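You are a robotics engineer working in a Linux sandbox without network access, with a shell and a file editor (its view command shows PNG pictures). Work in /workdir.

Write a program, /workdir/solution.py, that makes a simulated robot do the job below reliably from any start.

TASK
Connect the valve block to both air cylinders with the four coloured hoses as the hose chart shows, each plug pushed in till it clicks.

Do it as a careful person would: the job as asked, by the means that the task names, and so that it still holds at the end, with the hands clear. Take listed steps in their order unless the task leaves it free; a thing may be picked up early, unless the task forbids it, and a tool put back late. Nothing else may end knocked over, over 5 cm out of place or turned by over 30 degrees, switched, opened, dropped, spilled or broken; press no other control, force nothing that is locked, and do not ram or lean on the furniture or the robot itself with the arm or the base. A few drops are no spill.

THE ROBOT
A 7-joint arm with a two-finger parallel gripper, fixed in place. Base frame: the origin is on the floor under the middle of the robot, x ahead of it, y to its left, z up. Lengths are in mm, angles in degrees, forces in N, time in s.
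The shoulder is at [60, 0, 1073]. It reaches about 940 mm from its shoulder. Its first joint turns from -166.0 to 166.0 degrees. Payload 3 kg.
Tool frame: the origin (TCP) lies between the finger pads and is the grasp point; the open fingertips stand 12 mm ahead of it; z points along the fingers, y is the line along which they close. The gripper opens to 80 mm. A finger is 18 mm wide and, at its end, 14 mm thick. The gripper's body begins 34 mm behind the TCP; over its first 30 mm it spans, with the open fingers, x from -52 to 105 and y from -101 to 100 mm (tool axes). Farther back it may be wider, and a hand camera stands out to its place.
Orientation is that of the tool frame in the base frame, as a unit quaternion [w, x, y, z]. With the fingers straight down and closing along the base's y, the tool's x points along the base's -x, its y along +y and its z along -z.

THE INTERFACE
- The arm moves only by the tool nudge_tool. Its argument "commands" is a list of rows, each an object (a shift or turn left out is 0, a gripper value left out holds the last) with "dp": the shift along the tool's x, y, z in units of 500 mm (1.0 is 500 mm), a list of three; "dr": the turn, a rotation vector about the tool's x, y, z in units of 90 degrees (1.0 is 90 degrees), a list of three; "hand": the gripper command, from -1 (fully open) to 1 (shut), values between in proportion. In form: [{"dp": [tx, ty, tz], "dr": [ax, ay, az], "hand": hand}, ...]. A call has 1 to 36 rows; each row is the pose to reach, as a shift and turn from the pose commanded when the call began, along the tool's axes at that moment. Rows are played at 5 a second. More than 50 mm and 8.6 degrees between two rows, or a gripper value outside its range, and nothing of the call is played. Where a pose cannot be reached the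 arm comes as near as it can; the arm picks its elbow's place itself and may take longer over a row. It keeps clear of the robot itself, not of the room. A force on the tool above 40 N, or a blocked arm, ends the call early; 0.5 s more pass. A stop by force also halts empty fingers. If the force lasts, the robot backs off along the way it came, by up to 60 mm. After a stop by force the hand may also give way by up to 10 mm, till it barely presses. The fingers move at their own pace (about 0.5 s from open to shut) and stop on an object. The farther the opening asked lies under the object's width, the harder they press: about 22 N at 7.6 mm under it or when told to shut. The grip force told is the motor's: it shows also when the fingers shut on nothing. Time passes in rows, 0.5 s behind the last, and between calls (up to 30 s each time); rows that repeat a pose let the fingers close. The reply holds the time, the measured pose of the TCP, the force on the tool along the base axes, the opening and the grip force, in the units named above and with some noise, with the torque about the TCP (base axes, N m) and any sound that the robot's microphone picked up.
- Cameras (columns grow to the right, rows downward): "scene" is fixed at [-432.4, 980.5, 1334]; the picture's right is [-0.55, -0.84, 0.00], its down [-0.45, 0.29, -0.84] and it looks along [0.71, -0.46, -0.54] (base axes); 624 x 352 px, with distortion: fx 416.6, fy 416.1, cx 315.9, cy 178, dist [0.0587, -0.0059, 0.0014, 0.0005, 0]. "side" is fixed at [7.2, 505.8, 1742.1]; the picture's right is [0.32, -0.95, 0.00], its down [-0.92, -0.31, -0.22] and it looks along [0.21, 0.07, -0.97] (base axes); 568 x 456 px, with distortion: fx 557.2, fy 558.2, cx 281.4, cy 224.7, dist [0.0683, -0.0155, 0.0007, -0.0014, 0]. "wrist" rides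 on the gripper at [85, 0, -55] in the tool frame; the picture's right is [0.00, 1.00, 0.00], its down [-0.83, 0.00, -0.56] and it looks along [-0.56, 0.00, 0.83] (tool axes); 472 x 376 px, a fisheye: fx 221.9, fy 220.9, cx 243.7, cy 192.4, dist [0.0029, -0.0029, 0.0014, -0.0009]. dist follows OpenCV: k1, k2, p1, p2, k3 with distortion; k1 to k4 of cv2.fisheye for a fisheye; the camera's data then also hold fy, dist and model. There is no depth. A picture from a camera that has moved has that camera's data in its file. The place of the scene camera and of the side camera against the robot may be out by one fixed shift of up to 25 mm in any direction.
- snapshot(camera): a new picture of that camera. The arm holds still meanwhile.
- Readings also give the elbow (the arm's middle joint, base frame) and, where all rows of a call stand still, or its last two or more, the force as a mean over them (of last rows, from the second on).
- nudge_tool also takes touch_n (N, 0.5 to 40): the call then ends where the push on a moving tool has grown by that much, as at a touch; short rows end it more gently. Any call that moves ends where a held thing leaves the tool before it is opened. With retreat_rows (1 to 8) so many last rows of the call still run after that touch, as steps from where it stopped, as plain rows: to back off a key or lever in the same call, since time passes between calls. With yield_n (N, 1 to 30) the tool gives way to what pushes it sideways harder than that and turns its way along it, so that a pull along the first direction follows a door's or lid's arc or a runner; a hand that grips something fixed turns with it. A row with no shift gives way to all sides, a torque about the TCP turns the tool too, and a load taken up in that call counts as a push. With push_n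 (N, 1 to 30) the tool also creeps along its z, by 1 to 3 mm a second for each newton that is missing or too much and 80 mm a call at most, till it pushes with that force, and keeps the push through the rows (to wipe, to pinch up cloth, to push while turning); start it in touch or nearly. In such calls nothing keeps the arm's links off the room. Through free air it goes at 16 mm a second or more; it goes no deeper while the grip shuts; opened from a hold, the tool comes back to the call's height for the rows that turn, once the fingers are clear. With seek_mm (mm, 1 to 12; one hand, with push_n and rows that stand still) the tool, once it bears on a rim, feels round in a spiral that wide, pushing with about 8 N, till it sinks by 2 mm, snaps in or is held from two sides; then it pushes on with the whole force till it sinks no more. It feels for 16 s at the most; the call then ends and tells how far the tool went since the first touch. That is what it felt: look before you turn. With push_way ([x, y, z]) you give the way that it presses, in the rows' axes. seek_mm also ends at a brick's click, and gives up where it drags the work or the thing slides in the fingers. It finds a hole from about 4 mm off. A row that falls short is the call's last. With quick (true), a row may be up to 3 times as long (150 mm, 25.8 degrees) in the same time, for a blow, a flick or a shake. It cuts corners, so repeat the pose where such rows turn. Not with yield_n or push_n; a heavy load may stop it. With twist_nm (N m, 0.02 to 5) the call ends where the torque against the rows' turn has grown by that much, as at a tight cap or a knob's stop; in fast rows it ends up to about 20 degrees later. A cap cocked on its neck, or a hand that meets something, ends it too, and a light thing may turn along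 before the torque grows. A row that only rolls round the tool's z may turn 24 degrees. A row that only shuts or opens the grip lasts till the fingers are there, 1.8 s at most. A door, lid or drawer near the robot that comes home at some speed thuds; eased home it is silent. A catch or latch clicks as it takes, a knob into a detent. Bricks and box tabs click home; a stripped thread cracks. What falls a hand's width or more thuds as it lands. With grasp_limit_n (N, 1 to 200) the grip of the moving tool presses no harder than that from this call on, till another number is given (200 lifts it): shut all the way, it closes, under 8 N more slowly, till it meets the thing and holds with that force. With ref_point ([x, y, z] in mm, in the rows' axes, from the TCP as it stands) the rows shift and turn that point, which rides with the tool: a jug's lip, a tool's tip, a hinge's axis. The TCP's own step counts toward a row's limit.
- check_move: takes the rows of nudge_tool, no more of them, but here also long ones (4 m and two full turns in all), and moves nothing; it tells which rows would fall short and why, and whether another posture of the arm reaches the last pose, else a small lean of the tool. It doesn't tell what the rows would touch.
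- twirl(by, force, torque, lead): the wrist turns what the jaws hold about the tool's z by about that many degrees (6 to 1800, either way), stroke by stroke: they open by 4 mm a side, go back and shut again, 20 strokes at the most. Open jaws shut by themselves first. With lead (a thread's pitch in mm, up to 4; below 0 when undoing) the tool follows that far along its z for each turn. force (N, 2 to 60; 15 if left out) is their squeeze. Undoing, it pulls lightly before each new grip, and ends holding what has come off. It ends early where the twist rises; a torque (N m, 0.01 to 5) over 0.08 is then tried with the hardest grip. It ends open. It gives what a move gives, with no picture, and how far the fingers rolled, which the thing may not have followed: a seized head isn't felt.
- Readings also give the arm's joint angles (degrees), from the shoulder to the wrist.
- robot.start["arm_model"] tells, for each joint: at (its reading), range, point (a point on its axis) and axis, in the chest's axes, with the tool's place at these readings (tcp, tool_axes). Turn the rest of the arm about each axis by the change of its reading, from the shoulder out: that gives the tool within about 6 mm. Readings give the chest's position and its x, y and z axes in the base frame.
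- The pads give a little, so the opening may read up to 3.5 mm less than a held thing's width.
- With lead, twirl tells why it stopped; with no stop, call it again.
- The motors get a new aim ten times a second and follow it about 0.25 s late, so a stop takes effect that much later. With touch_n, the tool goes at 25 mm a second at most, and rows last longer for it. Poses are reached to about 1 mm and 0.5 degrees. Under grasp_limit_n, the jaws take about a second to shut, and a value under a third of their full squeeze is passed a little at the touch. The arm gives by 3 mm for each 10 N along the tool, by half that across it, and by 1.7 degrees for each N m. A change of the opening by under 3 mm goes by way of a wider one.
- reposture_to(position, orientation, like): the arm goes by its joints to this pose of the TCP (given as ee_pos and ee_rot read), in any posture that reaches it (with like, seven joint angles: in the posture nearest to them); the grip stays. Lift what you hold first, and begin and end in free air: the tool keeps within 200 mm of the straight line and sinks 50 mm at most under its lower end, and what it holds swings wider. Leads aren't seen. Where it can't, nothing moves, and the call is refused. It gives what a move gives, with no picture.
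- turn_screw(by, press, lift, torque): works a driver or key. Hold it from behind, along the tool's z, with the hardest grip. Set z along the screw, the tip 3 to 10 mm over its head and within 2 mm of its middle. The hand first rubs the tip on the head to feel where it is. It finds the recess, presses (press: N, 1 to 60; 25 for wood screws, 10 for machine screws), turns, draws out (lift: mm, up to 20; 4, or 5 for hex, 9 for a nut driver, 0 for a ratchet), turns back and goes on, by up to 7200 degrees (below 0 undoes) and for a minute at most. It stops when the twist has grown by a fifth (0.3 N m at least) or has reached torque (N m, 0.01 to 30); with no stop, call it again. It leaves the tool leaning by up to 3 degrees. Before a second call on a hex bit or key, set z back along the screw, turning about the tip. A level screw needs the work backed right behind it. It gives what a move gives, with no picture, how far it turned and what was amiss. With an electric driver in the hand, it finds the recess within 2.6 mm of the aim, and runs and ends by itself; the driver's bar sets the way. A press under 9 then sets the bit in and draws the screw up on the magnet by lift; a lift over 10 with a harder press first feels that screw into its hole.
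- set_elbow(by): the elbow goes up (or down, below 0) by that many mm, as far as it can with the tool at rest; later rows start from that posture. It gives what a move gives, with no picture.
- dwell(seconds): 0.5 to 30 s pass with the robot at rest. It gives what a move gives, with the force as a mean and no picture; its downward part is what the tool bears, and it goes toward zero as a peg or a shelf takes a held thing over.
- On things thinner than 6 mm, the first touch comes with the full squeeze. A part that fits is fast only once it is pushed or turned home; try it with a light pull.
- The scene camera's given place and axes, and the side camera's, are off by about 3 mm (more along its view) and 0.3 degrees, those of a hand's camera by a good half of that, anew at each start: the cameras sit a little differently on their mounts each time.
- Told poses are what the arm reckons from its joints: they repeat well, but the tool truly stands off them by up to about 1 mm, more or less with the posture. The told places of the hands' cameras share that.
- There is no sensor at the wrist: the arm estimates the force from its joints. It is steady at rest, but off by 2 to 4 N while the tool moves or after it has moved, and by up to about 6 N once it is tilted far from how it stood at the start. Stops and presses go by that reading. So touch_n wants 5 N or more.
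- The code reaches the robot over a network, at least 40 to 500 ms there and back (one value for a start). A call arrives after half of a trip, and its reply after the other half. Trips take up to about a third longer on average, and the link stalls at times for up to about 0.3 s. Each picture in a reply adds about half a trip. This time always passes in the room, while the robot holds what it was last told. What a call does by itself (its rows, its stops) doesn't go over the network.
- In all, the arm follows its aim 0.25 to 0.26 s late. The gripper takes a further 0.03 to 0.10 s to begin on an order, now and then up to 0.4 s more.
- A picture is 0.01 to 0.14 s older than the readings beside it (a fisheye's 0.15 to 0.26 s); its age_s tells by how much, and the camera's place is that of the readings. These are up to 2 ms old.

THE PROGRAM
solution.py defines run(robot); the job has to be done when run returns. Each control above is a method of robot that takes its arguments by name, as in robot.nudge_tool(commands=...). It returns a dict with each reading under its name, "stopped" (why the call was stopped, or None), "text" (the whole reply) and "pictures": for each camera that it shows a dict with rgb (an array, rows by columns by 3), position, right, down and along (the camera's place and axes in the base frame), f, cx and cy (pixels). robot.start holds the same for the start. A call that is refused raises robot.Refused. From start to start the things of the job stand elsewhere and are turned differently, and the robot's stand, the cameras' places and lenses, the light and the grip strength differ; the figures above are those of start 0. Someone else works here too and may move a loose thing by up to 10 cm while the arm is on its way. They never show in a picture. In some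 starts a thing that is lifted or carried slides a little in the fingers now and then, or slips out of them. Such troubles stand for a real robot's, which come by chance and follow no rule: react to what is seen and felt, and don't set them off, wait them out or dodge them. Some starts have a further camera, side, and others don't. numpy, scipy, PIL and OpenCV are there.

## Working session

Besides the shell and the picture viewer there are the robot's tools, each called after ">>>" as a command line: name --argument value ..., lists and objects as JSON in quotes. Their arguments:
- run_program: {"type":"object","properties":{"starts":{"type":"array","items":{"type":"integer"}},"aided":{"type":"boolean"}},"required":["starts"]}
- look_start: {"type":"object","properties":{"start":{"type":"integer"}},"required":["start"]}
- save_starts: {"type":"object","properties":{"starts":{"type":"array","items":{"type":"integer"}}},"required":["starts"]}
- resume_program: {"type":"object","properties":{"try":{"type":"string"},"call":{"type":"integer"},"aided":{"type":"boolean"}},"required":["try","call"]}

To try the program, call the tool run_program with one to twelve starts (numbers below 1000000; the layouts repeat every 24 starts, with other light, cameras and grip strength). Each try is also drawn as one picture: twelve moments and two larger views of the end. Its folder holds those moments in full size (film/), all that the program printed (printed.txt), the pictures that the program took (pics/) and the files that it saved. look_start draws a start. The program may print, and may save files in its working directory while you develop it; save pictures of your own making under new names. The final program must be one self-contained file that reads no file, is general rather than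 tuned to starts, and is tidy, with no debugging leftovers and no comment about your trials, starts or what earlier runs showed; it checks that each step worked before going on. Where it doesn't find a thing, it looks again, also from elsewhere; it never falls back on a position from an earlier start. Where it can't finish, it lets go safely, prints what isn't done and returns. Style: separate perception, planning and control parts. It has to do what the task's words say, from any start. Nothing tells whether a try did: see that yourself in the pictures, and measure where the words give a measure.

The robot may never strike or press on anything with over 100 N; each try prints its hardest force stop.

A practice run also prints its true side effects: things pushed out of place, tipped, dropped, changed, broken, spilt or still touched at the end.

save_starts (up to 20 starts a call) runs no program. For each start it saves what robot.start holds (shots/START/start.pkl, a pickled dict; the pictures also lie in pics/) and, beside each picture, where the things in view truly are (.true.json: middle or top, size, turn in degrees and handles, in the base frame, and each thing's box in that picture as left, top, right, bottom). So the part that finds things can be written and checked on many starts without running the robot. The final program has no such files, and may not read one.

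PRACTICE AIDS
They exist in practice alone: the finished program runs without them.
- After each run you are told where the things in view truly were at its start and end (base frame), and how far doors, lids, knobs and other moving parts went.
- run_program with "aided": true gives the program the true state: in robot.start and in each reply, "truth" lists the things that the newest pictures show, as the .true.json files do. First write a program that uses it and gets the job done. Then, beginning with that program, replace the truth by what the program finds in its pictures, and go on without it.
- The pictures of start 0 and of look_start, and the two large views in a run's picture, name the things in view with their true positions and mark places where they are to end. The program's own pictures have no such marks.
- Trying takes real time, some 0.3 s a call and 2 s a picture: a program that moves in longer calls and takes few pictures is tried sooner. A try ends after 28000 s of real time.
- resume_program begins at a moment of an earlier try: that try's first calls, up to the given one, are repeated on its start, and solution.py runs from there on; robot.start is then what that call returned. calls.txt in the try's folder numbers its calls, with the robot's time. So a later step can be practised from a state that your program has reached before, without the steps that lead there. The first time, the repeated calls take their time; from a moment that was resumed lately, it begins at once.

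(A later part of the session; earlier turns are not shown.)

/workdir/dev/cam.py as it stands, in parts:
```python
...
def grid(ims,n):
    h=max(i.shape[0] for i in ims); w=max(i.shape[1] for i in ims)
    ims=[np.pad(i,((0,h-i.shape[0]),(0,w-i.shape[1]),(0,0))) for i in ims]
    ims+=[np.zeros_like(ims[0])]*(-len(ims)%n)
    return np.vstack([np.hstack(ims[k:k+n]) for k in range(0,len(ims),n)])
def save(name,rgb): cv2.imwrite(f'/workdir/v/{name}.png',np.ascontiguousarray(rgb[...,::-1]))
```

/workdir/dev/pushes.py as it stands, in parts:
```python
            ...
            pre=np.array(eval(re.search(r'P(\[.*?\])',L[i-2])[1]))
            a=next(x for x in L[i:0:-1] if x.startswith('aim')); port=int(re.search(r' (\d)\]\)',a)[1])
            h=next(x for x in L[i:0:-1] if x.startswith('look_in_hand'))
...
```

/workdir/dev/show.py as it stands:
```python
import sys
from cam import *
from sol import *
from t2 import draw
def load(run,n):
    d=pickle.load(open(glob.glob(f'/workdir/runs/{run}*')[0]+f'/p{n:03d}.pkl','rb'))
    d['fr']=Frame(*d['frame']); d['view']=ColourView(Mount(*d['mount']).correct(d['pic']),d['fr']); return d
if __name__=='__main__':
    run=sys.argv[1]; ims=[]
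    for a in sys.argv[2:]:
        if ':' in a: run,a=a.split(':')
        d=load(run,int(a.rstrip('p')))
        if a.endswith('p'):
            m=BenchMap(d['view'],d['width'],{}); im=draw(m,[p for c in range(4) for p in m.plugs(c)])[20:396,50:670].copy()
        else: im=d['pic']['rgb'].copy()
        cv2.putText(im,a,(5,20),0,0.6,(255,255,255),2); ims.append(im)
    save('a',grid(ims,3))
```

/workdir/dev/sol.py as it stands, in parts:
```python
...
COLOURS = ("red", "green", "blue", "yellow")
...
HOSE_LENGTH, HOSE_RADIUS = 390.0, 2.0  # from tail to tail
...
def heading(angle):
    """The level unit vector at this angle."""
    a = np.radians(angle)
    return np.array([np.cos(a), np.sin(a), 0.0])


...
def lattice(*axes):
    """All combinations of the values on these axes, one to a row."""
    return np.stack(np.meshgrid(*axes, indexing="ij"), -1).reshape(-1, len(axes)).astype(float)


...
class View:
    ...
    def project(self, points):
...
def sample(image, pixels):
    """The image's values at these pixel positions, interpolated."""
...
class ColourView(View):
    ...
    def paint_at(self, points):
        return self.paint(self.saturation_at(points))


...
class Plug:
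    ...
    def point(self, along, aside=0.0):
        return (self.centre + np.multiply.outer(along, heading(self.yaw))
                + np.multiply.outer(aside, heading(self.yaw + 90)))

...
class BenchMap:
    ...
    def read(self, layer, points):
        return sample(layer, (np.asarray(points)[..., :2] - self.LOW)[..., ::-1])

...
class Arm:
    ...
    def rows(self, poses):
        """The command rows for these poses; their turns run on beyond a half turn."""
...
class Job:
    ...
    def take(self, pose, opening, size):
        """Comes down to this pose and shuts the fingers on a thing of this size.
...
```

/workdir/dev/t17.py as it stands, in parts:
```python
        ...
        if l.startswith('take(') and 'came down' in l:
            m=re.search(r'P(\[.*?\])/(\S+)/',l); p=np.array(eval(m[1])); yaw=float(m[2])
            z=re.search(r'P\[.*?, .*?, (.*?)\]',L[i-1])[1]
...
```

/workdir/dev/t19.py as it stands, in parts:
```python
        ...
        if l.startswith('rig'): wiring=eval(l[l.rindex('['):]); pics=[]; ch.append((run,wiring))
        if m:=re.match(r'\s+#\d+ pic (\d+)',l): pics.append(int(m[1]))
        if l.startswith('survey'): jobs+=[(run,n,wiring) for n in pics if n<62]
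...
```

>>> run_program --starts '[44,68,63,47,62,60]'

```text
start 44: the program ran to its end; ended at 879 s after 527 calls; force stops 0; side effects: none; picture: runs/028_start44/film.png
truly, at the start (base frame, mm): red air hose middle [197.0, 478.0, 745.0]; red plug middle [209.0, 600.0, 746.0], turned -19.0 degrees; red plug middle [283.0, 568.0, 746.0], turned -29.0 degrees; green air hose middle [197.0, 484.0, 744.0]; green plug middle [254.0, 591.0, 746.0], turned -47.0 degrees; green plug middle [318.0, 525.0, 746.0], turned -53.0 degrees; blue air hose middle [311.0, 373.0, 744.0]; blue plug middle [349.0, 484.0, 746.0], turned -45.0 degrees; blue plug middle [428.0, 434.0, 746.0], turned -48.0 degrees; yellow air hose middle [318.0, 368.0, 745.0]; yellow plug middle [389.0, 463.0, 746.0], turned -60.0 degrees; yellow plug middle [443.0, 395.0, 746.0], turned -59.0 degrees; worn collet middle [-35.0, 714.0, 759.0], turned -45.0 degrees
truly, at the end (base frame, mm): red air hose middle [385.0, 393.0, 765.0]; red plug middle [531.0, 397.0, 776.0], turned 135.0 degrees; red plug middle [385.0, 542.0, 776.0], turned 135.0 degrees; green air hose middle [363.0, 403.0, 758.0]; green plug middle [412.0, 515.0, 776.0], turned -45.0 degrees; green plug middle [474.0, 453.0, 776.0], turned -45.0 degrees; blue air hose middle [220.0, 548.0, 755.0]; blue plug middle [269.0, 658.0, 776.0], turned -45.0 degrees; blue plug middle [332.0, 596.0, 776.0], turned -45.0 degrees; yellow air hose middle [210.0, 568.0, 760.0]; yellow plug middle [213.0, 715.0, 776.0], turned -45.0 degrees; yellow plug middle [358.0, 569.0, 776.0], turned -45.0 degrees; hose chart middle [508.0, 752.0, 873.0], turned -56.0 degrees
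Trying again: the fingers shut to 5.0 mm instead of 4.
Trying again: a finger came down on something.
Trying again: a finger came down on something.
Trying again: a finger came down on something.
Trying again: the fingers shut to 5.0 mm instead of 4.
Trying again: a finger came down on something.
All four hoses are connected.

start 68: the program ran to its end; ended at 1167 s after 724 calls; force stops 0; side effects: ah red hose a on the floor; ah red hose b on the floor; picture: runs/028_start68/film.png
truly, at the start (base frame, mm): red air hose middle [197.0, 478.0, 745.0]; red plug middle [209.0, 600.0, 746.0], turned -19.0 degrees; red plug middle [283.0, 568.0, 746.0], turned -29.0 degrees; green air hose middle [197.0, 484.0, 744.0]; green plug middle [254.0, 591.0, 746.0], turned -47.0 degrees; green plug middle [318.0, 525.0, 746.0], turned -53.0 degrees; blue air hose middle [311.0, 373.0, 744.0]; blue plug middle [349.0, 484.0, 746.0], turned -45.0 degrees; blue plug middle [428.0, 434.0, 746.0], turned -48.0 degrees; yellow air hose middle [318.0, 368.0, 745.0]; yellow plug middle [389.0, 463.0, 746.0], turned -60.0 degrees; yellow plug middle [443.0, 395.0, 746.0], turned -59.0 degrees; hose chart middle [508.0, 752.0, 873.0], turned -56.0 degrees
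truly, at the end (base frame, mm): red air hose middle [252.0, 198.0, 7.0]; red plug middle [151.0, 246.0, 7.0], turned -104.0 degrees; red plug middle [237.0, 296.0, 7.0], turned 166.0 degrees; green air hose middle [361.0, 406.0, 759.0]; green plug middle [412.0, 515.0, 776.0], turned -45.0 degrees; green plug middle [474.0, 453.0, 776.0], turned -45.0 degrees; blue air hose middle [223.0, 543.0, 759.0]; blue plug middle [269.0, 658.0, 776.0], turned -46.0 degrees; blue plug middle [332.0, 596.0, 776.0], turned -45.0 degrees; yellow air hose middle [210.0, 568.0, 758.0]; yellow plug middle [213.0, 715.0, 776.0], turned -45.0 degrees; yellow plug middle [358.0, 569.0, 776.0], turned -45.0 degrees; teal work shirt middle [678.0, 75.0, 749.0], its own corners (two of the hem, then the upper outer ends) [[613.0, 282.0, 742.0], [604.0, 270.0, 752.0], [789.0, 239.0, 745.0], [809.0, 242.0, 749.0]], the middle of its top edge [468.0, 80.0, 761.0], 31% lying open
Trying again: a finger came down on something.
Trying again: the fingers shut to 5.8 mm instead of 4.
Trying again: a finger came down on something.
Trying again: a finger came down on something.
Trying again: a finger came down on something.
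Trying again: the fingers can't get at the red hose.
Trying again: the fingers can't get at the red hose.
Trying again: the fingers can't get at the red hose.
Trying again: the fingers can't get at the red hose.
Trying again: the fingers can't get at the red hose.
Trying again: the fingers can't get at the red hose.
Trying again: the fingers can't get at the red hose.
Trying again: the fingers can't get at the red hose.
Trying again: the fingers can't get at the red hose.
Trying again: the fingers can't get at the red hose.
Trying again: the fingers can't get at the red hose.
Trying again: the fingers can't get at the red hose.
Trying again: the fingers can't get at the red hose.
Trying again: the fingers can't get at the red hose.
Trying again: the fingers can't get at the red hose.
Trying again: the fingers can't get at the red hose.
Trying again: the fingers can't get at the red hose.
Trying again: the fingers can't get at the red hose.
Trying again: the fingers can't get at the red hose.
Trying again: the fingers can't get at the red hose.
Trying again: the fingers can't get at the red hose.
Trying again: the fingers can't get at the red hose.
Trying again: the fingers can't get at the red hose.
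Trying again: the fingers can't get at the red hose.
Trying again: the fingers can't get at the red hose.
Trying again: the fingers can't get at the red hose.
Stopped because too many steps went wrong. Not connected, or not checked: C (red), FEED IN (red).

start 63: the program ran to its end; ended at 533 s after 255 calls; force stops 0; side effects: none; picture: runs/028_start63/film.png
truly, at the start (base frame, mm): red air hose middle [143.0, 587.0, 743.0]; red plug middle [149.0, 712.0, 746.0], turned -24.0 degrees; red plug middle [226.0, 678.0, 747.0], turned -22.0 degrees; green air hose middle [158.0, 571.0, 745.0]; green plug middle [271.0, 637.0, 746.0], turned -75.0 degrees; green plug middle [276.0, 525.0, 746.0], turned -92.0 degrees; blue air hose middle [345.0, 437.0, 743.0]; blue plug middle [371.0, 558.0, 746.0], turned -32.0 degrees; blue plug middle [442.0, 514.0, 746.0], turned -32.0 degrees; yellow air hose middle [338.0, 330.0, 744.0]; yellow plug middle [433.0, 409.0, 746.0], turned -65.0 degrees; yellow plug middle [460.0, 332.0, 746.0], turned -71.0 degrees
truly, at the end (base frame, mm): red air hose middle [431.0, 455.0, 762.0]; red plug middle [566.0, 432.0, 776.0], turned -45.0 degrees; red plug middle [421.0, 578.0, 776.0], turned -45.0 degrees; green air hose middle [397.0, 440.0, 759.0]; green plug middle [447.0, 551.0, 776.0], turned -45.0 degrees; green plug middle [510.0, 489.0, 776.0], turned -45.0 degrees; blue air hose middle [256.0, 580.0, 759.0]; blue plug middle [305.0, 694.0, 776.0], turned -46.0 degrees; blue plug middle [367.0, 631.0, 776.0], turned -45.0 degrees; yellow air hose middle [246.0, 603.0, 758.0]; yellow plug middle [248.0, 750.0, 776.0], turned -45.0 degrees; yellow plug middle [394.0, 605.0, 776.0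], turned -45.0 degrees; hose chart middle [531.0, 806.0, 873.0], turned -61.0 degrees
All four hoses are connected.

start 47: the program ran to its end; ended at 541 s after 279 calls; force stops 0; side effects: none; picture: runs/028_start47/film.png
truly, at the start (base frame, mm): red air hose middle [52.0, 652.0, 743.0]; red plug middle [155.0, 721.0, 746.0], turned -76.0 degrees; red plug middle [175.0, 639.0, 746.0], turned -76.0 degrees; green air hose middle [158.0, 493.0, 743.0]; green plug middle [230.0, 593.0, 746.0], turned -56.0 degrees; green plug middle [277.0, 523.0, 746.0], turned -56.0 degrees; blue air hose middle [257.0, 427.0, 743.0]; blue plug middle [350.0, 508.0, 746.0], turned -69.0 degrees; blue plug middle [380.0, 430.0, 746.0], turned -69.0 degrees; yellow air hose middle [357.0, 258.0, 743.0]; yellow plug middle [411.0, 369.0, 746.0], turned -46.0 degrees; yellow plug middle [470.0, 308.0, 746.0], turned -46.0 degrees; teal work shirt middle [678.0, 75.0, 749.0], its own corners (two of the hem, then the upper outer ends) [[613.0, 282.0, 742.0], [604.0, 270.0, 752.0], [788.0, 239.0, 745.0], [809.0, 242.0, 749.0]], the middle of its top edge [467.0, 80.0, 761.0], 31% lying open
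truly, at the end (base frame, mm): red air hose middle [383.0, 395.0, 758.0]; red plug middle [385.0, 543.0, 776.0], turned -45.0 degrees; red plug middle [531.0, 397.0, 776.0], turned -45.0 degrees; green air hose middle [362.0, 404.0, 759.0]; green plug middle [412.0, 516.0, 776.0], turned -45.0 degrees; green plug middle [474.0, 453.0, 776.0], turned -45.0 degrees; blue air hose middle [221.0, 545.0, 759.0]; blue plug middle [269.0, 659.0, 776.0], turned -46.0 degrees; blue plug middle [331.0, 596.0, 777.0], turned -45.0 degrees; yellow air hose middle [211.0, 568.0, 758.0]; yellow plug middle [212.0, 715.0, 776.0], turned -45.0 degrees; yellow plug middle [358.0, 569.0, 776.0], turned -45.0 degrees; hose chart middle [589.0, 659.0, 873.0], turned -50.0 degrees
Trying again: a move ended early (out of reach).
All four hoses are connected.

start 62: the program ran to its end; ended at 466 s after 277 calls; force stops 0; side effects: none; picture: runs/028_start62/film.png
truly, at the start (base frame, mm): red air hose middle [19.0, 740.0, 743.0]; red plug middle [125.0, 803.0, 746.0], turned -79.0 degrees; red plug middle [141.0, 720.0, 746.0], turned -79.0 degrees; green air hose middle [247.0, 381.0, 744.0]; green plug middle [244.0, 502.0, 746.0], turned -16.0 degrees; green plug middle [317.0, 482.0, 746.0], turned -19.0 degrees; blue air hose middle [298.0, 435.0, 743.0]; blue plug middle [356.0, 544.0, 746.0], turned -47.0 degrees; blue plug middle [411.0, 482.0, 746.0], turned -47.0 degrees; yellow air hose middle [318.0, 305.0, 743.0]; yellow plug middle [279.0, 428.0, 747.0], turned -1.0 degrees; yellow plug middle [365.0, 414.0, 747.0], turned -3.0 degrees; worn collet middle [-71.0, 750.0, 759.0], turned -45.0 degrees
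truly, at the end (base frame, mm): red air hose middle [348.0, 430.0, 757.0]; red plug middle [350.0, 578.0, 776.0], turned -45.0 degrees; red plug middle [495.0, 432.0, 775.0], turned -45.0 degrees; green air hose middle [325.0, 441.0, 759.0]; green plug middle [377.0, 551.0, 776.0], turned -45.0 degrees; green plug middle [439.0, 489.0, 776.0], turned -45.0 degrees; blue air hose middle [187.0, 579.0, 758.0]; blue plug middle [234.0, 694.0, 776.0], turned -45.0 degrees; blue plug middle [296.0, 631.0, 776.0], turned -45.0 degrees; yellow air hose middle [175.0, 603.0, 757.0]; yellow plug middle [177.0, 750.0, 776.0], turned -45.0 degrees; yellow plug middle [323.0, 605.0, 776.0], turned -45.0 degrees
All four hoses are connected.

start 60: the program ran to its end; ended at 528 s after 316 calls; force stops 0; side effects: none; picture: runs/028_start60/film.png
truly, at the start (base frame, mm): red air hose middle [-26.0, 590.0, 742.0]; red plug middle [45.0, 690.0, 746.0], turned -55.0 degrees; red plug middle [93.0, 622.0, 746.0], turned -55.0 degrees; green air hose middle [119.0, 572.0, 743.0]; green plug middle [168.0, 688.0, 746.0], turned -45.0 degrees; green plug middle [227.0, 628.0, 746.0], turned -45.0 degrees; blue air hose middle [176.0, 467.0, 743.0]; blue plug middle [244.0, 571.0, 746.0], turned -53.0 degrees; blue plug middle [295.0, 504.0, 746.0], turned -53.0 degrees; yellow air hose middle [345.0, 314.0, 743.0]; yellow plug middle [356.0, 437.0, 746.0], turned -25.0 degrees; yellow plug middle [432.0, 402.0, 746.0], turned -25.0 degrees; teal work shirt middle [608.0, 146.0, 749.0], its own corners (two of the hem, then the upper outer ends) [[543.0, 353.0, 742.0], [533.0, 341.0, 752.0], [718.0, 310.0, 745.0], [739.0, 313.0, 749.0]], the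 middle of its top edge [397.0, 151.0, 761.0], 31% lying open
truly, at the end (base frame, mm): red air hose middle [311.0, 467.0, 757.0]; red plug middle [314.0, 613.0, 776.0], turned -45.0 degrees; red plug middle [460.0, 468.0, 776.0], turned -45.0 degrees; green air hose middle [300.0, 469.0, 758.0]; green plug middle [341.0, 586.0, 777.0], turned -46.0 degrees; green plug middle [403.0, 524.0, 776.0], turned -45.0 degrees; blue air hose middle [150.0, 616.0, 759.0]; blue plug middle [198.0, 729.0, 776.0], turned -46.0 degrees; blue plug middle [260.0, 667.0, 776.0], turned -45.0 degrees; yellow air hose middle [140.0, 638.0, 758.0]; yellow plug middle [142.0, 786.0, 776.0], turned -45.0 degrees; yellow plug middle [287.0, 640.0, 776.0], turned -45.0 degrees
All four hoses are connected.
```

```bash
cd /workdir; dev/brief.sh 028 | cut -c1-2600; grep -n -B3 -A3 "out of reach" runs/028_start47/log.txt | cut -c1-170 | head -20
```

```text
== 028_start44
rig [380.6, 563.0, 740.1] 45.00 mount [-0.4, 0.3, 3.2] [-0.07 
 [repos] | p5 0in Yhold196@-261,-85/-101c13 to-53,240/-90 [repos] | p7 0in Rhold44@-130,51/21c74 to-69,-122/-150 | p9 0in Ghold196@-255,56/-83c12 to-53,-180/-90 [repos] | p11 0in green[-82,-122]/4 h49.6 h51.2 IN | p17 1in green[-91,-247]/-33 h50.8 h49.3 IN | p21 2in Rhold196@-94,137/-60c11 to-53,-230/-90 | p24 2in red[-91,-202]/-23 h50.5 h50.4 IN | p28 3in red[-85,-286]/-52 h51.4 h51.9 IN | p32 4in Yhold196@-275,243/-96c13 to-53,120/-90 | p34 4in Yhold196@-275,118/-91c13 to-53,240/-90 | p37 4in Yhold196@-275,240/-90c13 to-53,105/-90 | p39 4in Yhold196@-275,101/-89c13 to-53,210/-90 | p41 4in !! the fingers shut to 5.0 mm instead of 4 Bhold32@-147,254/-6c95 | p43 4in !! a finger came down on something Bhold324@-176,250/-1c64 | p45 4in !! a finger came down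 on something Bhold340@-162,248/1c70 | p47 4in Yhold196@-273,209/-86c12 to-53,75/-90 | p49 4in Yhold196@-275,75/-92c13 to-53,225/-90 | p52 4in !! a finger came down on something Bhold64@-178,271/-2c271 | p55 4in Yhold196@-274,224/-90c13 to-68,120/-90 | p57 4in Yhold196@-290,119/-87c13 to-53,250/-90 | p60 4in !! the fingers shut to 5.0 mm instead of 4 Bhold68@-183,293/-5c261 | p63 4in !! a finger came down on something Bhold336@-168,289/-3c273 | p66 4in Yhold196@-276,247/-88c13 to-53,135/-90 | p68 4in Bhold376@-106,106/9c121 to-89,255/-20 | p70 4in blue[-135,221]/51 h49.9 h49.6 IN [repos] | p75 5in blue[-186,-107]/-31 Bhold28@-224,-76/-65c12 to-90,30/0 | p78 5in blue[-96,28]/0 h50.5 h49.7 IN | p82 6in Yhold196@-282,84/-69c12 to-53,230/-90 [repos] | p84 6in yellow[-85,193]/2 h51.2 h49.4 IN | p88 7in yellow[-86,270]/51 h51.2 h50.7 IN | p92 8in [repos] inspect 0.4/0.93 2.1/0.98 1.8/0.98 0.1/0.93 -0.6/0.92 0.6/0.92 0.5/0.92 -0.5/0.94
== 028_start47
rig [379.0, 565.9, 740.5] 45.08 mount [-0.4, -0.0, 2.8] [ 0.06
 [repos] | p6 0in Rhold196@-238,331/-122c14 to-53,-165/-90 [repos] | p8 0in Yhold196@-308,-197/-97c15 to-53,220/-90 | p10 0in yellow[-78,193]/4 h51.3 h49.6 IN | p14 1in yellow[-90,269]/48 [unreach] h52.3 h51.8 IN [repos] | p19 2in Rhold196@-276,-188/-79c12 to-53,-185/-90 | p22 2in !! a move ended early (out of reach) [repos] | p24 2in red[-80,-207]/7 h51.3 h50.2 IN | p29 3in red[-84,-135]/6 h50.0 h50.2 IN | p34 4in Ghold196@-285,120/-91c13 to-54,-235/-110 [repos] | p36 4in green[-67,-183]/-24 h50.4 h50.1 IN | p40 5in green[-100,-266]/-41 h51.8 h50.5 IN | p44 6in Bhold196@-256,22/-114c14 to-54,130/-70 | p46 6in blue[-67,93]/20 h52.1 h51.6 IN | p50 7in blue[-95,159]/14 h49.9 h50.5 IN | p54 8in inspect -0.5/0.94 1.3/0.98 1.6/0.98 -0.2/0.94 0.2/0.94 -0.0/0.93 1.3/0.93 -0.6/0.93
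== 028_start60
rig [310.7, 634.8, 740.0] 44.85 mount [0.2, 2.7, 0.6] [ 0.27  
 [repos] | p5 0in Yhold196@-272,-284/-71c12 to-53,225/-90 [repos] | p7 0in yellow[-81,201]/7 h48.0 h48.0 IN | p11 1in yellow[-83,265]/29 h47.9 h47.2 IN | p15 2in up-7.4 Rhold196@-338,210/-104c18 to-53,-175/-90 [repos] | p17 2in red[-93,-242]/-7 h47.3 h47.7 IN | p21 3in red[-74,-131]/3 h48.3 h47.9 IN | p25 4in Bhold196@-291,-15/-98c13 to-68,130/-90 | p27 4in Ghold212@-252,70/-57c17 to-54,-109/-70 | p29 4in Bhold196@-287,143/-91c13 to-54,120/-70 | p31 4in blue[-70,85]/23 h49.5 h49.3 IN | p35 5in blue[-96,161]/19 h48.7 h47.7 IN | p39 6in Ghold196@-279,-156/-98c13 to-54,-114/-70 | p41 6in Ghold196@-271,-183/-69c12 to-54,-99/-70 | p43 6in Ghold196@-263,-171/-72c12 to-54,-109/-70 [repos] | p45 6in green[-69,-167]/16 h49.2 h49.5 IN | p49 7in green[-129,-26]/32 Ghold52@-190,-69/39c23 to-75,-85/0 | p52 7in green[-84,-87]/-13 h48.2 h48.7 IN | p56 8in inspect -0.2/0.92 1.3/0.97 1.4/0.98 -0.2/0.93 0.1/0.92 1.1/0.91 1.2/0.92 0.3/0.94
== 028_start62
rig [343.5, 600.0, 740.1] 45.11 mount [0.2, 0.8, -1.1] [ 0.04 
 [repos] | p6 0in Yhold196@-281,-243/-55c11 to-53,120/-90 [repos] | p9 0in Rhold200@-199,366/-123c16 to-53,-220/-90 [repos] | p11 0in red[-81,-183]/-5 h50.6 h49.5 IN | p15 1in red[-88,-264]/-47 h51.1 h50.1 IN | p19 2in Yhold196@-271,120/-93c13 to-53,120/-90 | p21 2in yellow[-87,162]/-6 h52.1 h52.0 IN | p25 3in yellow[-78,99]/-6 h51.3 h52.5 IN | p29 4in Bhold196@-226,-93/-97c13 to-54,130/-70 | p31 4in blue[-63,85]/19 h52.1 h51.4 IN | p35 5in blue[-93,145]/6 h50.0 h49.9 IN | p39 6in up-7.0 Ghold200@-333,-92/-81c18 to-54,-130/-110 [repos] | p41 6in Ghold196@-263,-50/-113c14 to-54,-104/-70 | p43 6in green[-93,-79]/17 h49.7 h50.8 IN | p47 7in green[-67,-149]/9 h50.7 h49.0 IN | p51 8in inspect 0.9/0.93 2.2/0.98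 2.1/0.98 0.7/0.94 0.6/0.93 1.1/0.93 0.9/0.93 -0.2/0.95
== 028_start63
rig [416.4, 598.8, 739.7] 44.89 mount [0.7, 1.4, 3.6] [ 0.11  
 [repos] | p5 0in Rhold116@-205,133/25c45 to-64,-234/-140 [repos] | p7 0in red[-242,-161]/-81 h50.9 h51.7 IN | p11 1in red[-151,-173]/-101/f1.00 Rhold-22@-151,-173/-101c3 to-130,-225/0 | p13 1in red[-101,-225]/-47 h50.4 h49.9 IN | p17 2in Yhold196@-320,-110/-118c17 to-53,235/-90 [repos] | p19 2in yellow[-76,216]/4 h50.3 h48.9 IN | p23 3in yellow[-87,282]/53 h48.5 h47.7 IN | p27 4in Ghold196@-289,183/-119c14 to-83,-225/-90 [repos] | p29 4in green[-108,-202]/-8 h49.7 h50.3 IN | p33 5in green[-120,-285]/-53 h49.7 h49.7 IN | p37 6in Bhold196@-239,-82/-81c12 to-54,125/-70 | p39 6in blue[-72,101]/26 h50.0 h50.1 IN | p43 7in blue[-98,162]/18 h49.1 h49.9 IN | p47 8in inspect 0.1/0.94 1.0/0.98 1.3/0.98 -0.0/0.94 -0.1/0.94 0.8/0.93 1.3/0.92 -0.3/0.93
== 028_start68
rig [380.4, 563.3, 739.9] 45.12 mount [-1.0, 1.8, 1.4] [0.1  0
 [repos] [repos] | p5 0in !! a finger came down on something Yhold196@-262,-85/-102c13 | p7 0in Rhold44@-129,52/21c74 to-69,-272/-150 THUD | p11 0in Yhold180@-262,-99/-77c18 to-53,200/-90 | p15 0in Ghold196@-257,82/-97c13 to-53,-100/-90 [repos] | p19 0in green[-83,-57]/-2 h48.3 h49.3 IN | p25 1in green[-86,-153]/-4 h48.7 h48.9 IN | p31 2in Yhold196@-282,220/-111c14 to-53,95/-90 | p35 2in Yhold196@-275,94/-91c13 to-53,215/-90 [repos] | p39 2in Yhold192@-276,210/-85c13 to-53,80/-90 | p43 2in !! the fingers shut to 5.8 mm instead of 4 Bhold80@-174,32/1c206 | p47 2in Yhold192@-276,78/-88c13 to-53,195/-90 | p51 2in !! a finger came down on something Bhold84@-175,149/2c95 | p55 2in !! a finger came down on something Bhold320@-186,238/-0c118 | p59 2in Yhold192@-277,195/-86c13 to-53,65/-90 [repos] | p63 2in Yhold196@-277,67/-92c13 to-53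,180/-90 | p67 2in !! a finger came down on something Bhold80@-166,135/6c129 | p71 2in Yhold196@-276,179/-86c12 to-53,50/-90 | p75 2in yellow[-90,61]/-17 h49.9 h48.8 IN | p81 3in yellow[-82,-9]/-27 h50.6 h50.5 IN | p87 4in Bhold196@-248,10/-49c11 to-53,120/-90 [repos] | p91 4in blue[-81,106]/11 h49.1 h49.4 IN | p97 5in blue[-78,167]/5 h50.7 h49.2 IN | p103 6in !! the fingers can't get at the red hose | p106 6in !! the fingers can't get at the red hose | p109 6in !! the fingers can't get at the red hose | p112 6in !! the fingers can't get at the red hose | p115 6in !! the fingers can't get at the red hose | p118 6in !! the fingers can't get at the red hose | p121 6in !! the fingers can't get at the red hose | p124 6in !! the fingers can't get at the red hose | p127 6in !! the fingers can't get at the red hose | p130 6in !! the fingers can't get at the red hose [repos] | p133 6in !! the fingers can't get at the red hose | p136 6in !! the fingers can't get at the red hose | p139 6in !! the fingers can't get at the red hose [repos] | p142 6in !! the fingers can't get at the red hose | p145 6in !! the fingers can't get at the red hose | p148 6in !! the fingers can't get at the red hose [repos] | p151 6in !! the fingers can't get at the red hose | p154 6in !! the fingers can't get at the red hose | p157 6in !! the fingers can't get at the red hose | p160 6in !! the fingers can't get at the red hose | p163 6in !! the fingers can't get at the red hose | p166 6in !! the fingers can't get at the red hose | p169 6in !! the fingers can't get at the red hose | p172 6in !! the fingers can't get at the red hose | p175 6in !! the fingers can't get at the red hose [repos] | p178 6in !! the fingers can't get at the red hose
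136-  #117 pic 22
137-survey([]) -> seated 0:1/0.89 3:1/0.85 loose r-80,-206/10/0.96 r-87,-140/-4/0.94 g-88,128/-12/0.95 g-103,45/-14/0.87 b-62,-17/-24/0.94 b-96,-93/-24/0.94
138-  #119 t251 nudge 12 P[-149.9, -103.9, 136.7]/7/22 F[1, 0, 2] w22.1 q[-101, -9, 163, 152, 39, -2, -209]  
139:look_at([red[-79.5, -206.4]/10/f0.96]) !! a move ended early (out of reach)
140-  #120 t252 nudge 3 P[-150.0, -103.9, 136.4]/7/22 F[1, 0, 2] w24.0 q[-101, -9, 162, 152, 38, -2, -208]  
141-  #121 t255 nudge 5 P[-192.2, -1.5, 243.5]/0/12 F[1, -1, 1] w24.0 q[-66, 16, 132, 148, -28, 35, -137]  
142-  #122 t256 repos 0 P[-191.8, 0.1, 244.2]/0/12 F[1, -1, 2] w24.0 q[-39, 35, 107, 144, -54, 48, -119]  
```

```bash
cd /workdir/dev; python3 show.py 028_start44 7 9 32 34 37 68 70 75 028_start68:7 11 15 31; grep -n -A12 "take(\[P\[-25[0-9].*-8[0-9]" ../runs/028_start44/log.txt | cut -c1-150 | head -20; grep -B1 "^take(" ../runs/028_start44/log.txt | grep -o " w[0-9.]* \|take.*" | paste - - | cut -c1-100
```

```text
29:take([P[-258.8, -86.1, 13.0]/-89/0 13.00 4.00]) -> 0.20
30-take_hold([H196@P[-261.7, -85.5, 13.0]/-101/0c13 3]) -> 0.20
31-carry to P[-53.0, 240.0, 238.0]/-90/0 P[-270.5, 240.0, 13.0]/-90/0
32-  #31 t55 nudge 36 P[-54.5, 239.0, 251.6]/-90/-0 F[-1, -1, 0] w3.3 q[-58, -47, 122, 84, 41, 72, -76]  
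33-  #32 t58 nudge 16 P[-269.8, 239.4, 26.6]/-90/-0 F[1, 2, -1] w3.3 q[-38, -45, 136, 122, 57, 36, -78]  
34-  #33 t60 nudge 5 P[-269.8, 241.2, 13.8]/-90/-0 F[1, 2, -1] w3.3 q[-39, -46, 137, 121, 58, 36, -79]  
35-  #34 t61 nudge 3 P[-270.1, 240.9, 13.9]/-90/0 F[0, 2, 1] w19.1 q[-38, -47, 137, 121, 58, 36, -78]  
36-  #35 t63 nudge 4 P[-269.8, 240.4, 119.8]/-90/-0 F[-1, 2, -2] w19.1 q[-30, -34, 124, 126, 43, 42, -70]  
37-lay_out([3]) -> None
38-  #36 t66 nudge 14 P[-191.4, 0.7, 244.6]/0/12 F[0, 1, 0] w24.4 q[20, -16, 49, 148, 14, 32, -167]  
39-  #37 t69 repos 0 P[-191.8, -0.2, 243.5]/0/12 F[-1, 1, -1] w24.4 q[-40, 35, 107, 145, -54, 49, -119]  
40-  #38 pic 7
41-survey([]) -> seated  loose r-68,71/16/0.92 r-97,146/25/0.90 g-73,16/-8/0.94 g-71,108/-2/0.93 b-90,275/-6/0.94 b-74,222/9/0.89 y-86,178/-10/0.93 y-
 w3.3 	take([P[-258.8, -86.1, 13.0]/-89/0 13.00 4.00]) -> 0.20
 w2.6 	take([P[-130.5, 51.0, 13.0]/21/0 13.00 4.00]) -> 0.10
 w3.0 	take([P[-255.6, 56.8, 13.0]/-75/0 13.00 4.00]) -> -0.30
 w11.6 	take([P[-85.9, -123.0, 16.1]/4/25 22.00 13.00]) -> -0.50
 w11.9 	take([P[-94.5, -245.1, 16.1]/-33/25 22.00 13.00]) -> -0.00
 w2.6 	take([P[-92.7, 138.5, 13.0]/-64/0 13.00 4.00]) -> -0.30
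 w11.9 	take([P[-94.9, -201.3, 16.1]/-23/25 22.00 13.00]) -> -0.70
 w11.9 	take([P[-87.7, -283.4, 16.1]/-52/25 22.00 13.00]) -> -0.10
 w3.3 	take([P[-273.6, 243.1, 13.0]/-92/0 13.00 4.00]) -> -0.40
 w3.3 	take([P[-273.0, 118.3, 13.0]/-87/0 13.00 4.00]) -> 0.10
 w3.3 	take([P[-273.1, 240.7, 13.0]/-86/0 13.00 4.00]) -> -0.20
 w3.3 	take([P[-273.5, 102.0, 13.0]/-85/0 13.00 4.00]) -> -0.00
 w5.0 	take([P[-146.9, 257.1, 13.0]/-2/0 13.00 4.00]) !! the fingers shut to 5.0 mm instead of 4
 w12.9 	take([P[-176.7, 254.3, 13.0]/-1/0 13.00 4.00]) !! a finger came down on something
 w12.9 	take([P[-162.3, 253.9, 13.0]/1/0 13.00 4.00]) !! a finger came down on something
 w3.3 	take([P[-273.9, 209.6, 13.0]/-86/0 13.00 4.00]) -> 0.30
 w3.3 	take([P[-273.6, 75.7, 13.0]/-88/0 13.00 4.00]) -> -0.10
 w13.2 	take([P[-178.4, 272.5, 13.0]/-6/0 13.00 4.00]) !! a finger came down on something
 w3.3 	take([P[-272.5, 224.5, 13.0]/-86/0 13.00 4.00]) -> -0.40
 w3.3 	take([P[-288.0, 119.3, 13.0]/-87/0 13.00 4.00]) -> 0.40
 w5.0 	take([P[-183.2, 294.9, 13.0]/-5/0 13.00 4.00]) !! the fingers shut to 5.0 mm instead of 4
 w13.2 	take([P[-168.2, 290.1, 13.0]/-3/0 13.00 4.00]) !! a finger came down on something
 w3.3 	take([P[-274.4, 247.2, 13.0]/-84/0 13.00 4.00]) -> -0.00
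 w2.3 	take([P[-107.0, 106.9, 13.0]/9/0 13.00 4.00]) -> -0.20
 w11.9 	take([P[-137.4, 218.8, 16.1]/51/25 22.00 13.00]) -> 0.40
 w2.6 	take([P[-223.8, -76.2, 13.0]/-65/0 13.00 4.00]) -> -0.00
 w11.9 	take([P[-100.4, 28.3, 16.1]/0/25 22.00 13.00]) -> -0.20
 w3.0 	take([P[-282.9, 84.6, 13.0]/-69/0 13.00 4.00]) -> -0.10
 w11.6 	take([P[-88.8, 193.7, 16.1]/2/25 22.00 13.00]) -> -0.00
 w11.9 	take([P[-88.9, 267.5, 16.1]/51/25 22.00 13.00]) -> 0.10
```

View /workdir/v/a.png

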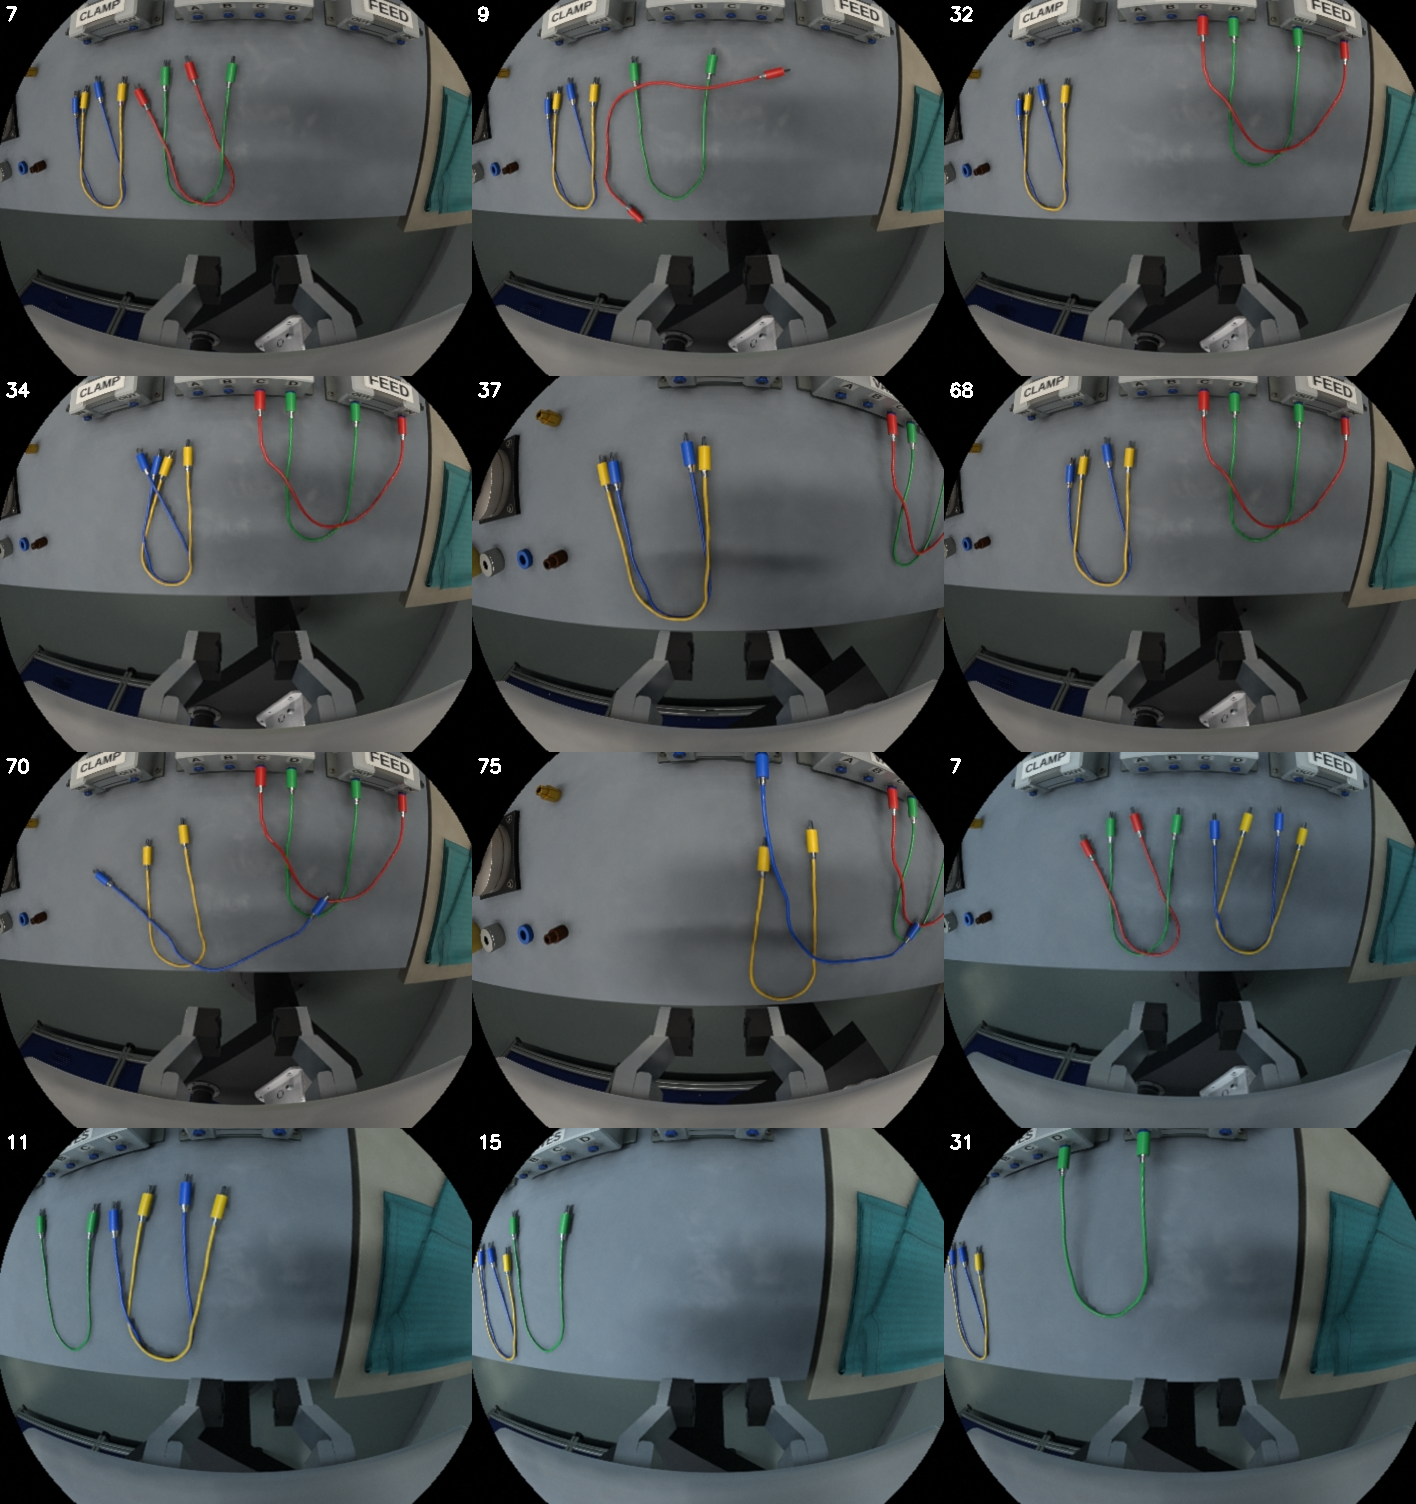

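```bash
cd /workdir/dev; cat > t21.py <<'P'
from show import *
import re,sys
ims=[];rows=[]
for run in sorted(sum((glob.glob(f'/workdir/runs/{a}*') for a in sys.argv[1:]),[])):
    L=open(run+'/log.txt').read().split('\n'); pic=0
    for i,l in enumerate(L):
        if m:=re.match(r'\s+#\d+ pic (\d+)',l): pic=int(m[1])
        if l.startswith('take(') and '13.00 4.00' in l:
            m=re.search(r'P(\[.*?\])/(\S+)/',l); p=np.array(eval(m[1])); yaw=float(m[2])
            c=int(re.search(r' (\d)\]\)',L[i+1])[1])
            d=load(run.split('/')[-1],pic); v=d['view']
            piece=Plug(c,np.r_[p[:2],HOSE_RADIUS],yaw)
            def area(al,asd):
                g=lattice(np.arange(*al),np.arange(-asd,asd+.1,1.0))
                return int((np.delete(v.paint_at(piece.point(*g.T)),c,1).max(1)>0.5).sum())
            a,b=area((-10,11),8),area((-10,11),21)
            res=l.split(')')[1][:22]
            if a or b or '!!' in res:
                g=np.indices((200,200)).transpose(1,2,0)/3.-33
                pts=np.r_[p[:2],2.]-g[...,:1]*heading(yaw)-g[...,1:]*heading(yaw+90)
                im=sample(v.rgb,v.project(pts)).copy()
                for s in (-1,1): cv2.rectangle(im,(int(100+s*19.5),100-27),(int(100+s*61),100+27),(255,255,255),1)
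                cv2.putText(im,f'{run[-3:]} p{pic} {COLOURS[c][0]} {a} {b}',(3,14),0,.45,(255,255,255),1); cv2.putText(im,res,(3,194),0,.4,(255,255,255),1); ims.append(im)
            rows.append((a,b))
print(len(rows),len(ims))
save('a',grid(ims,9))
P
python3 t21.py 028 027 025
```

```text
205 35
```

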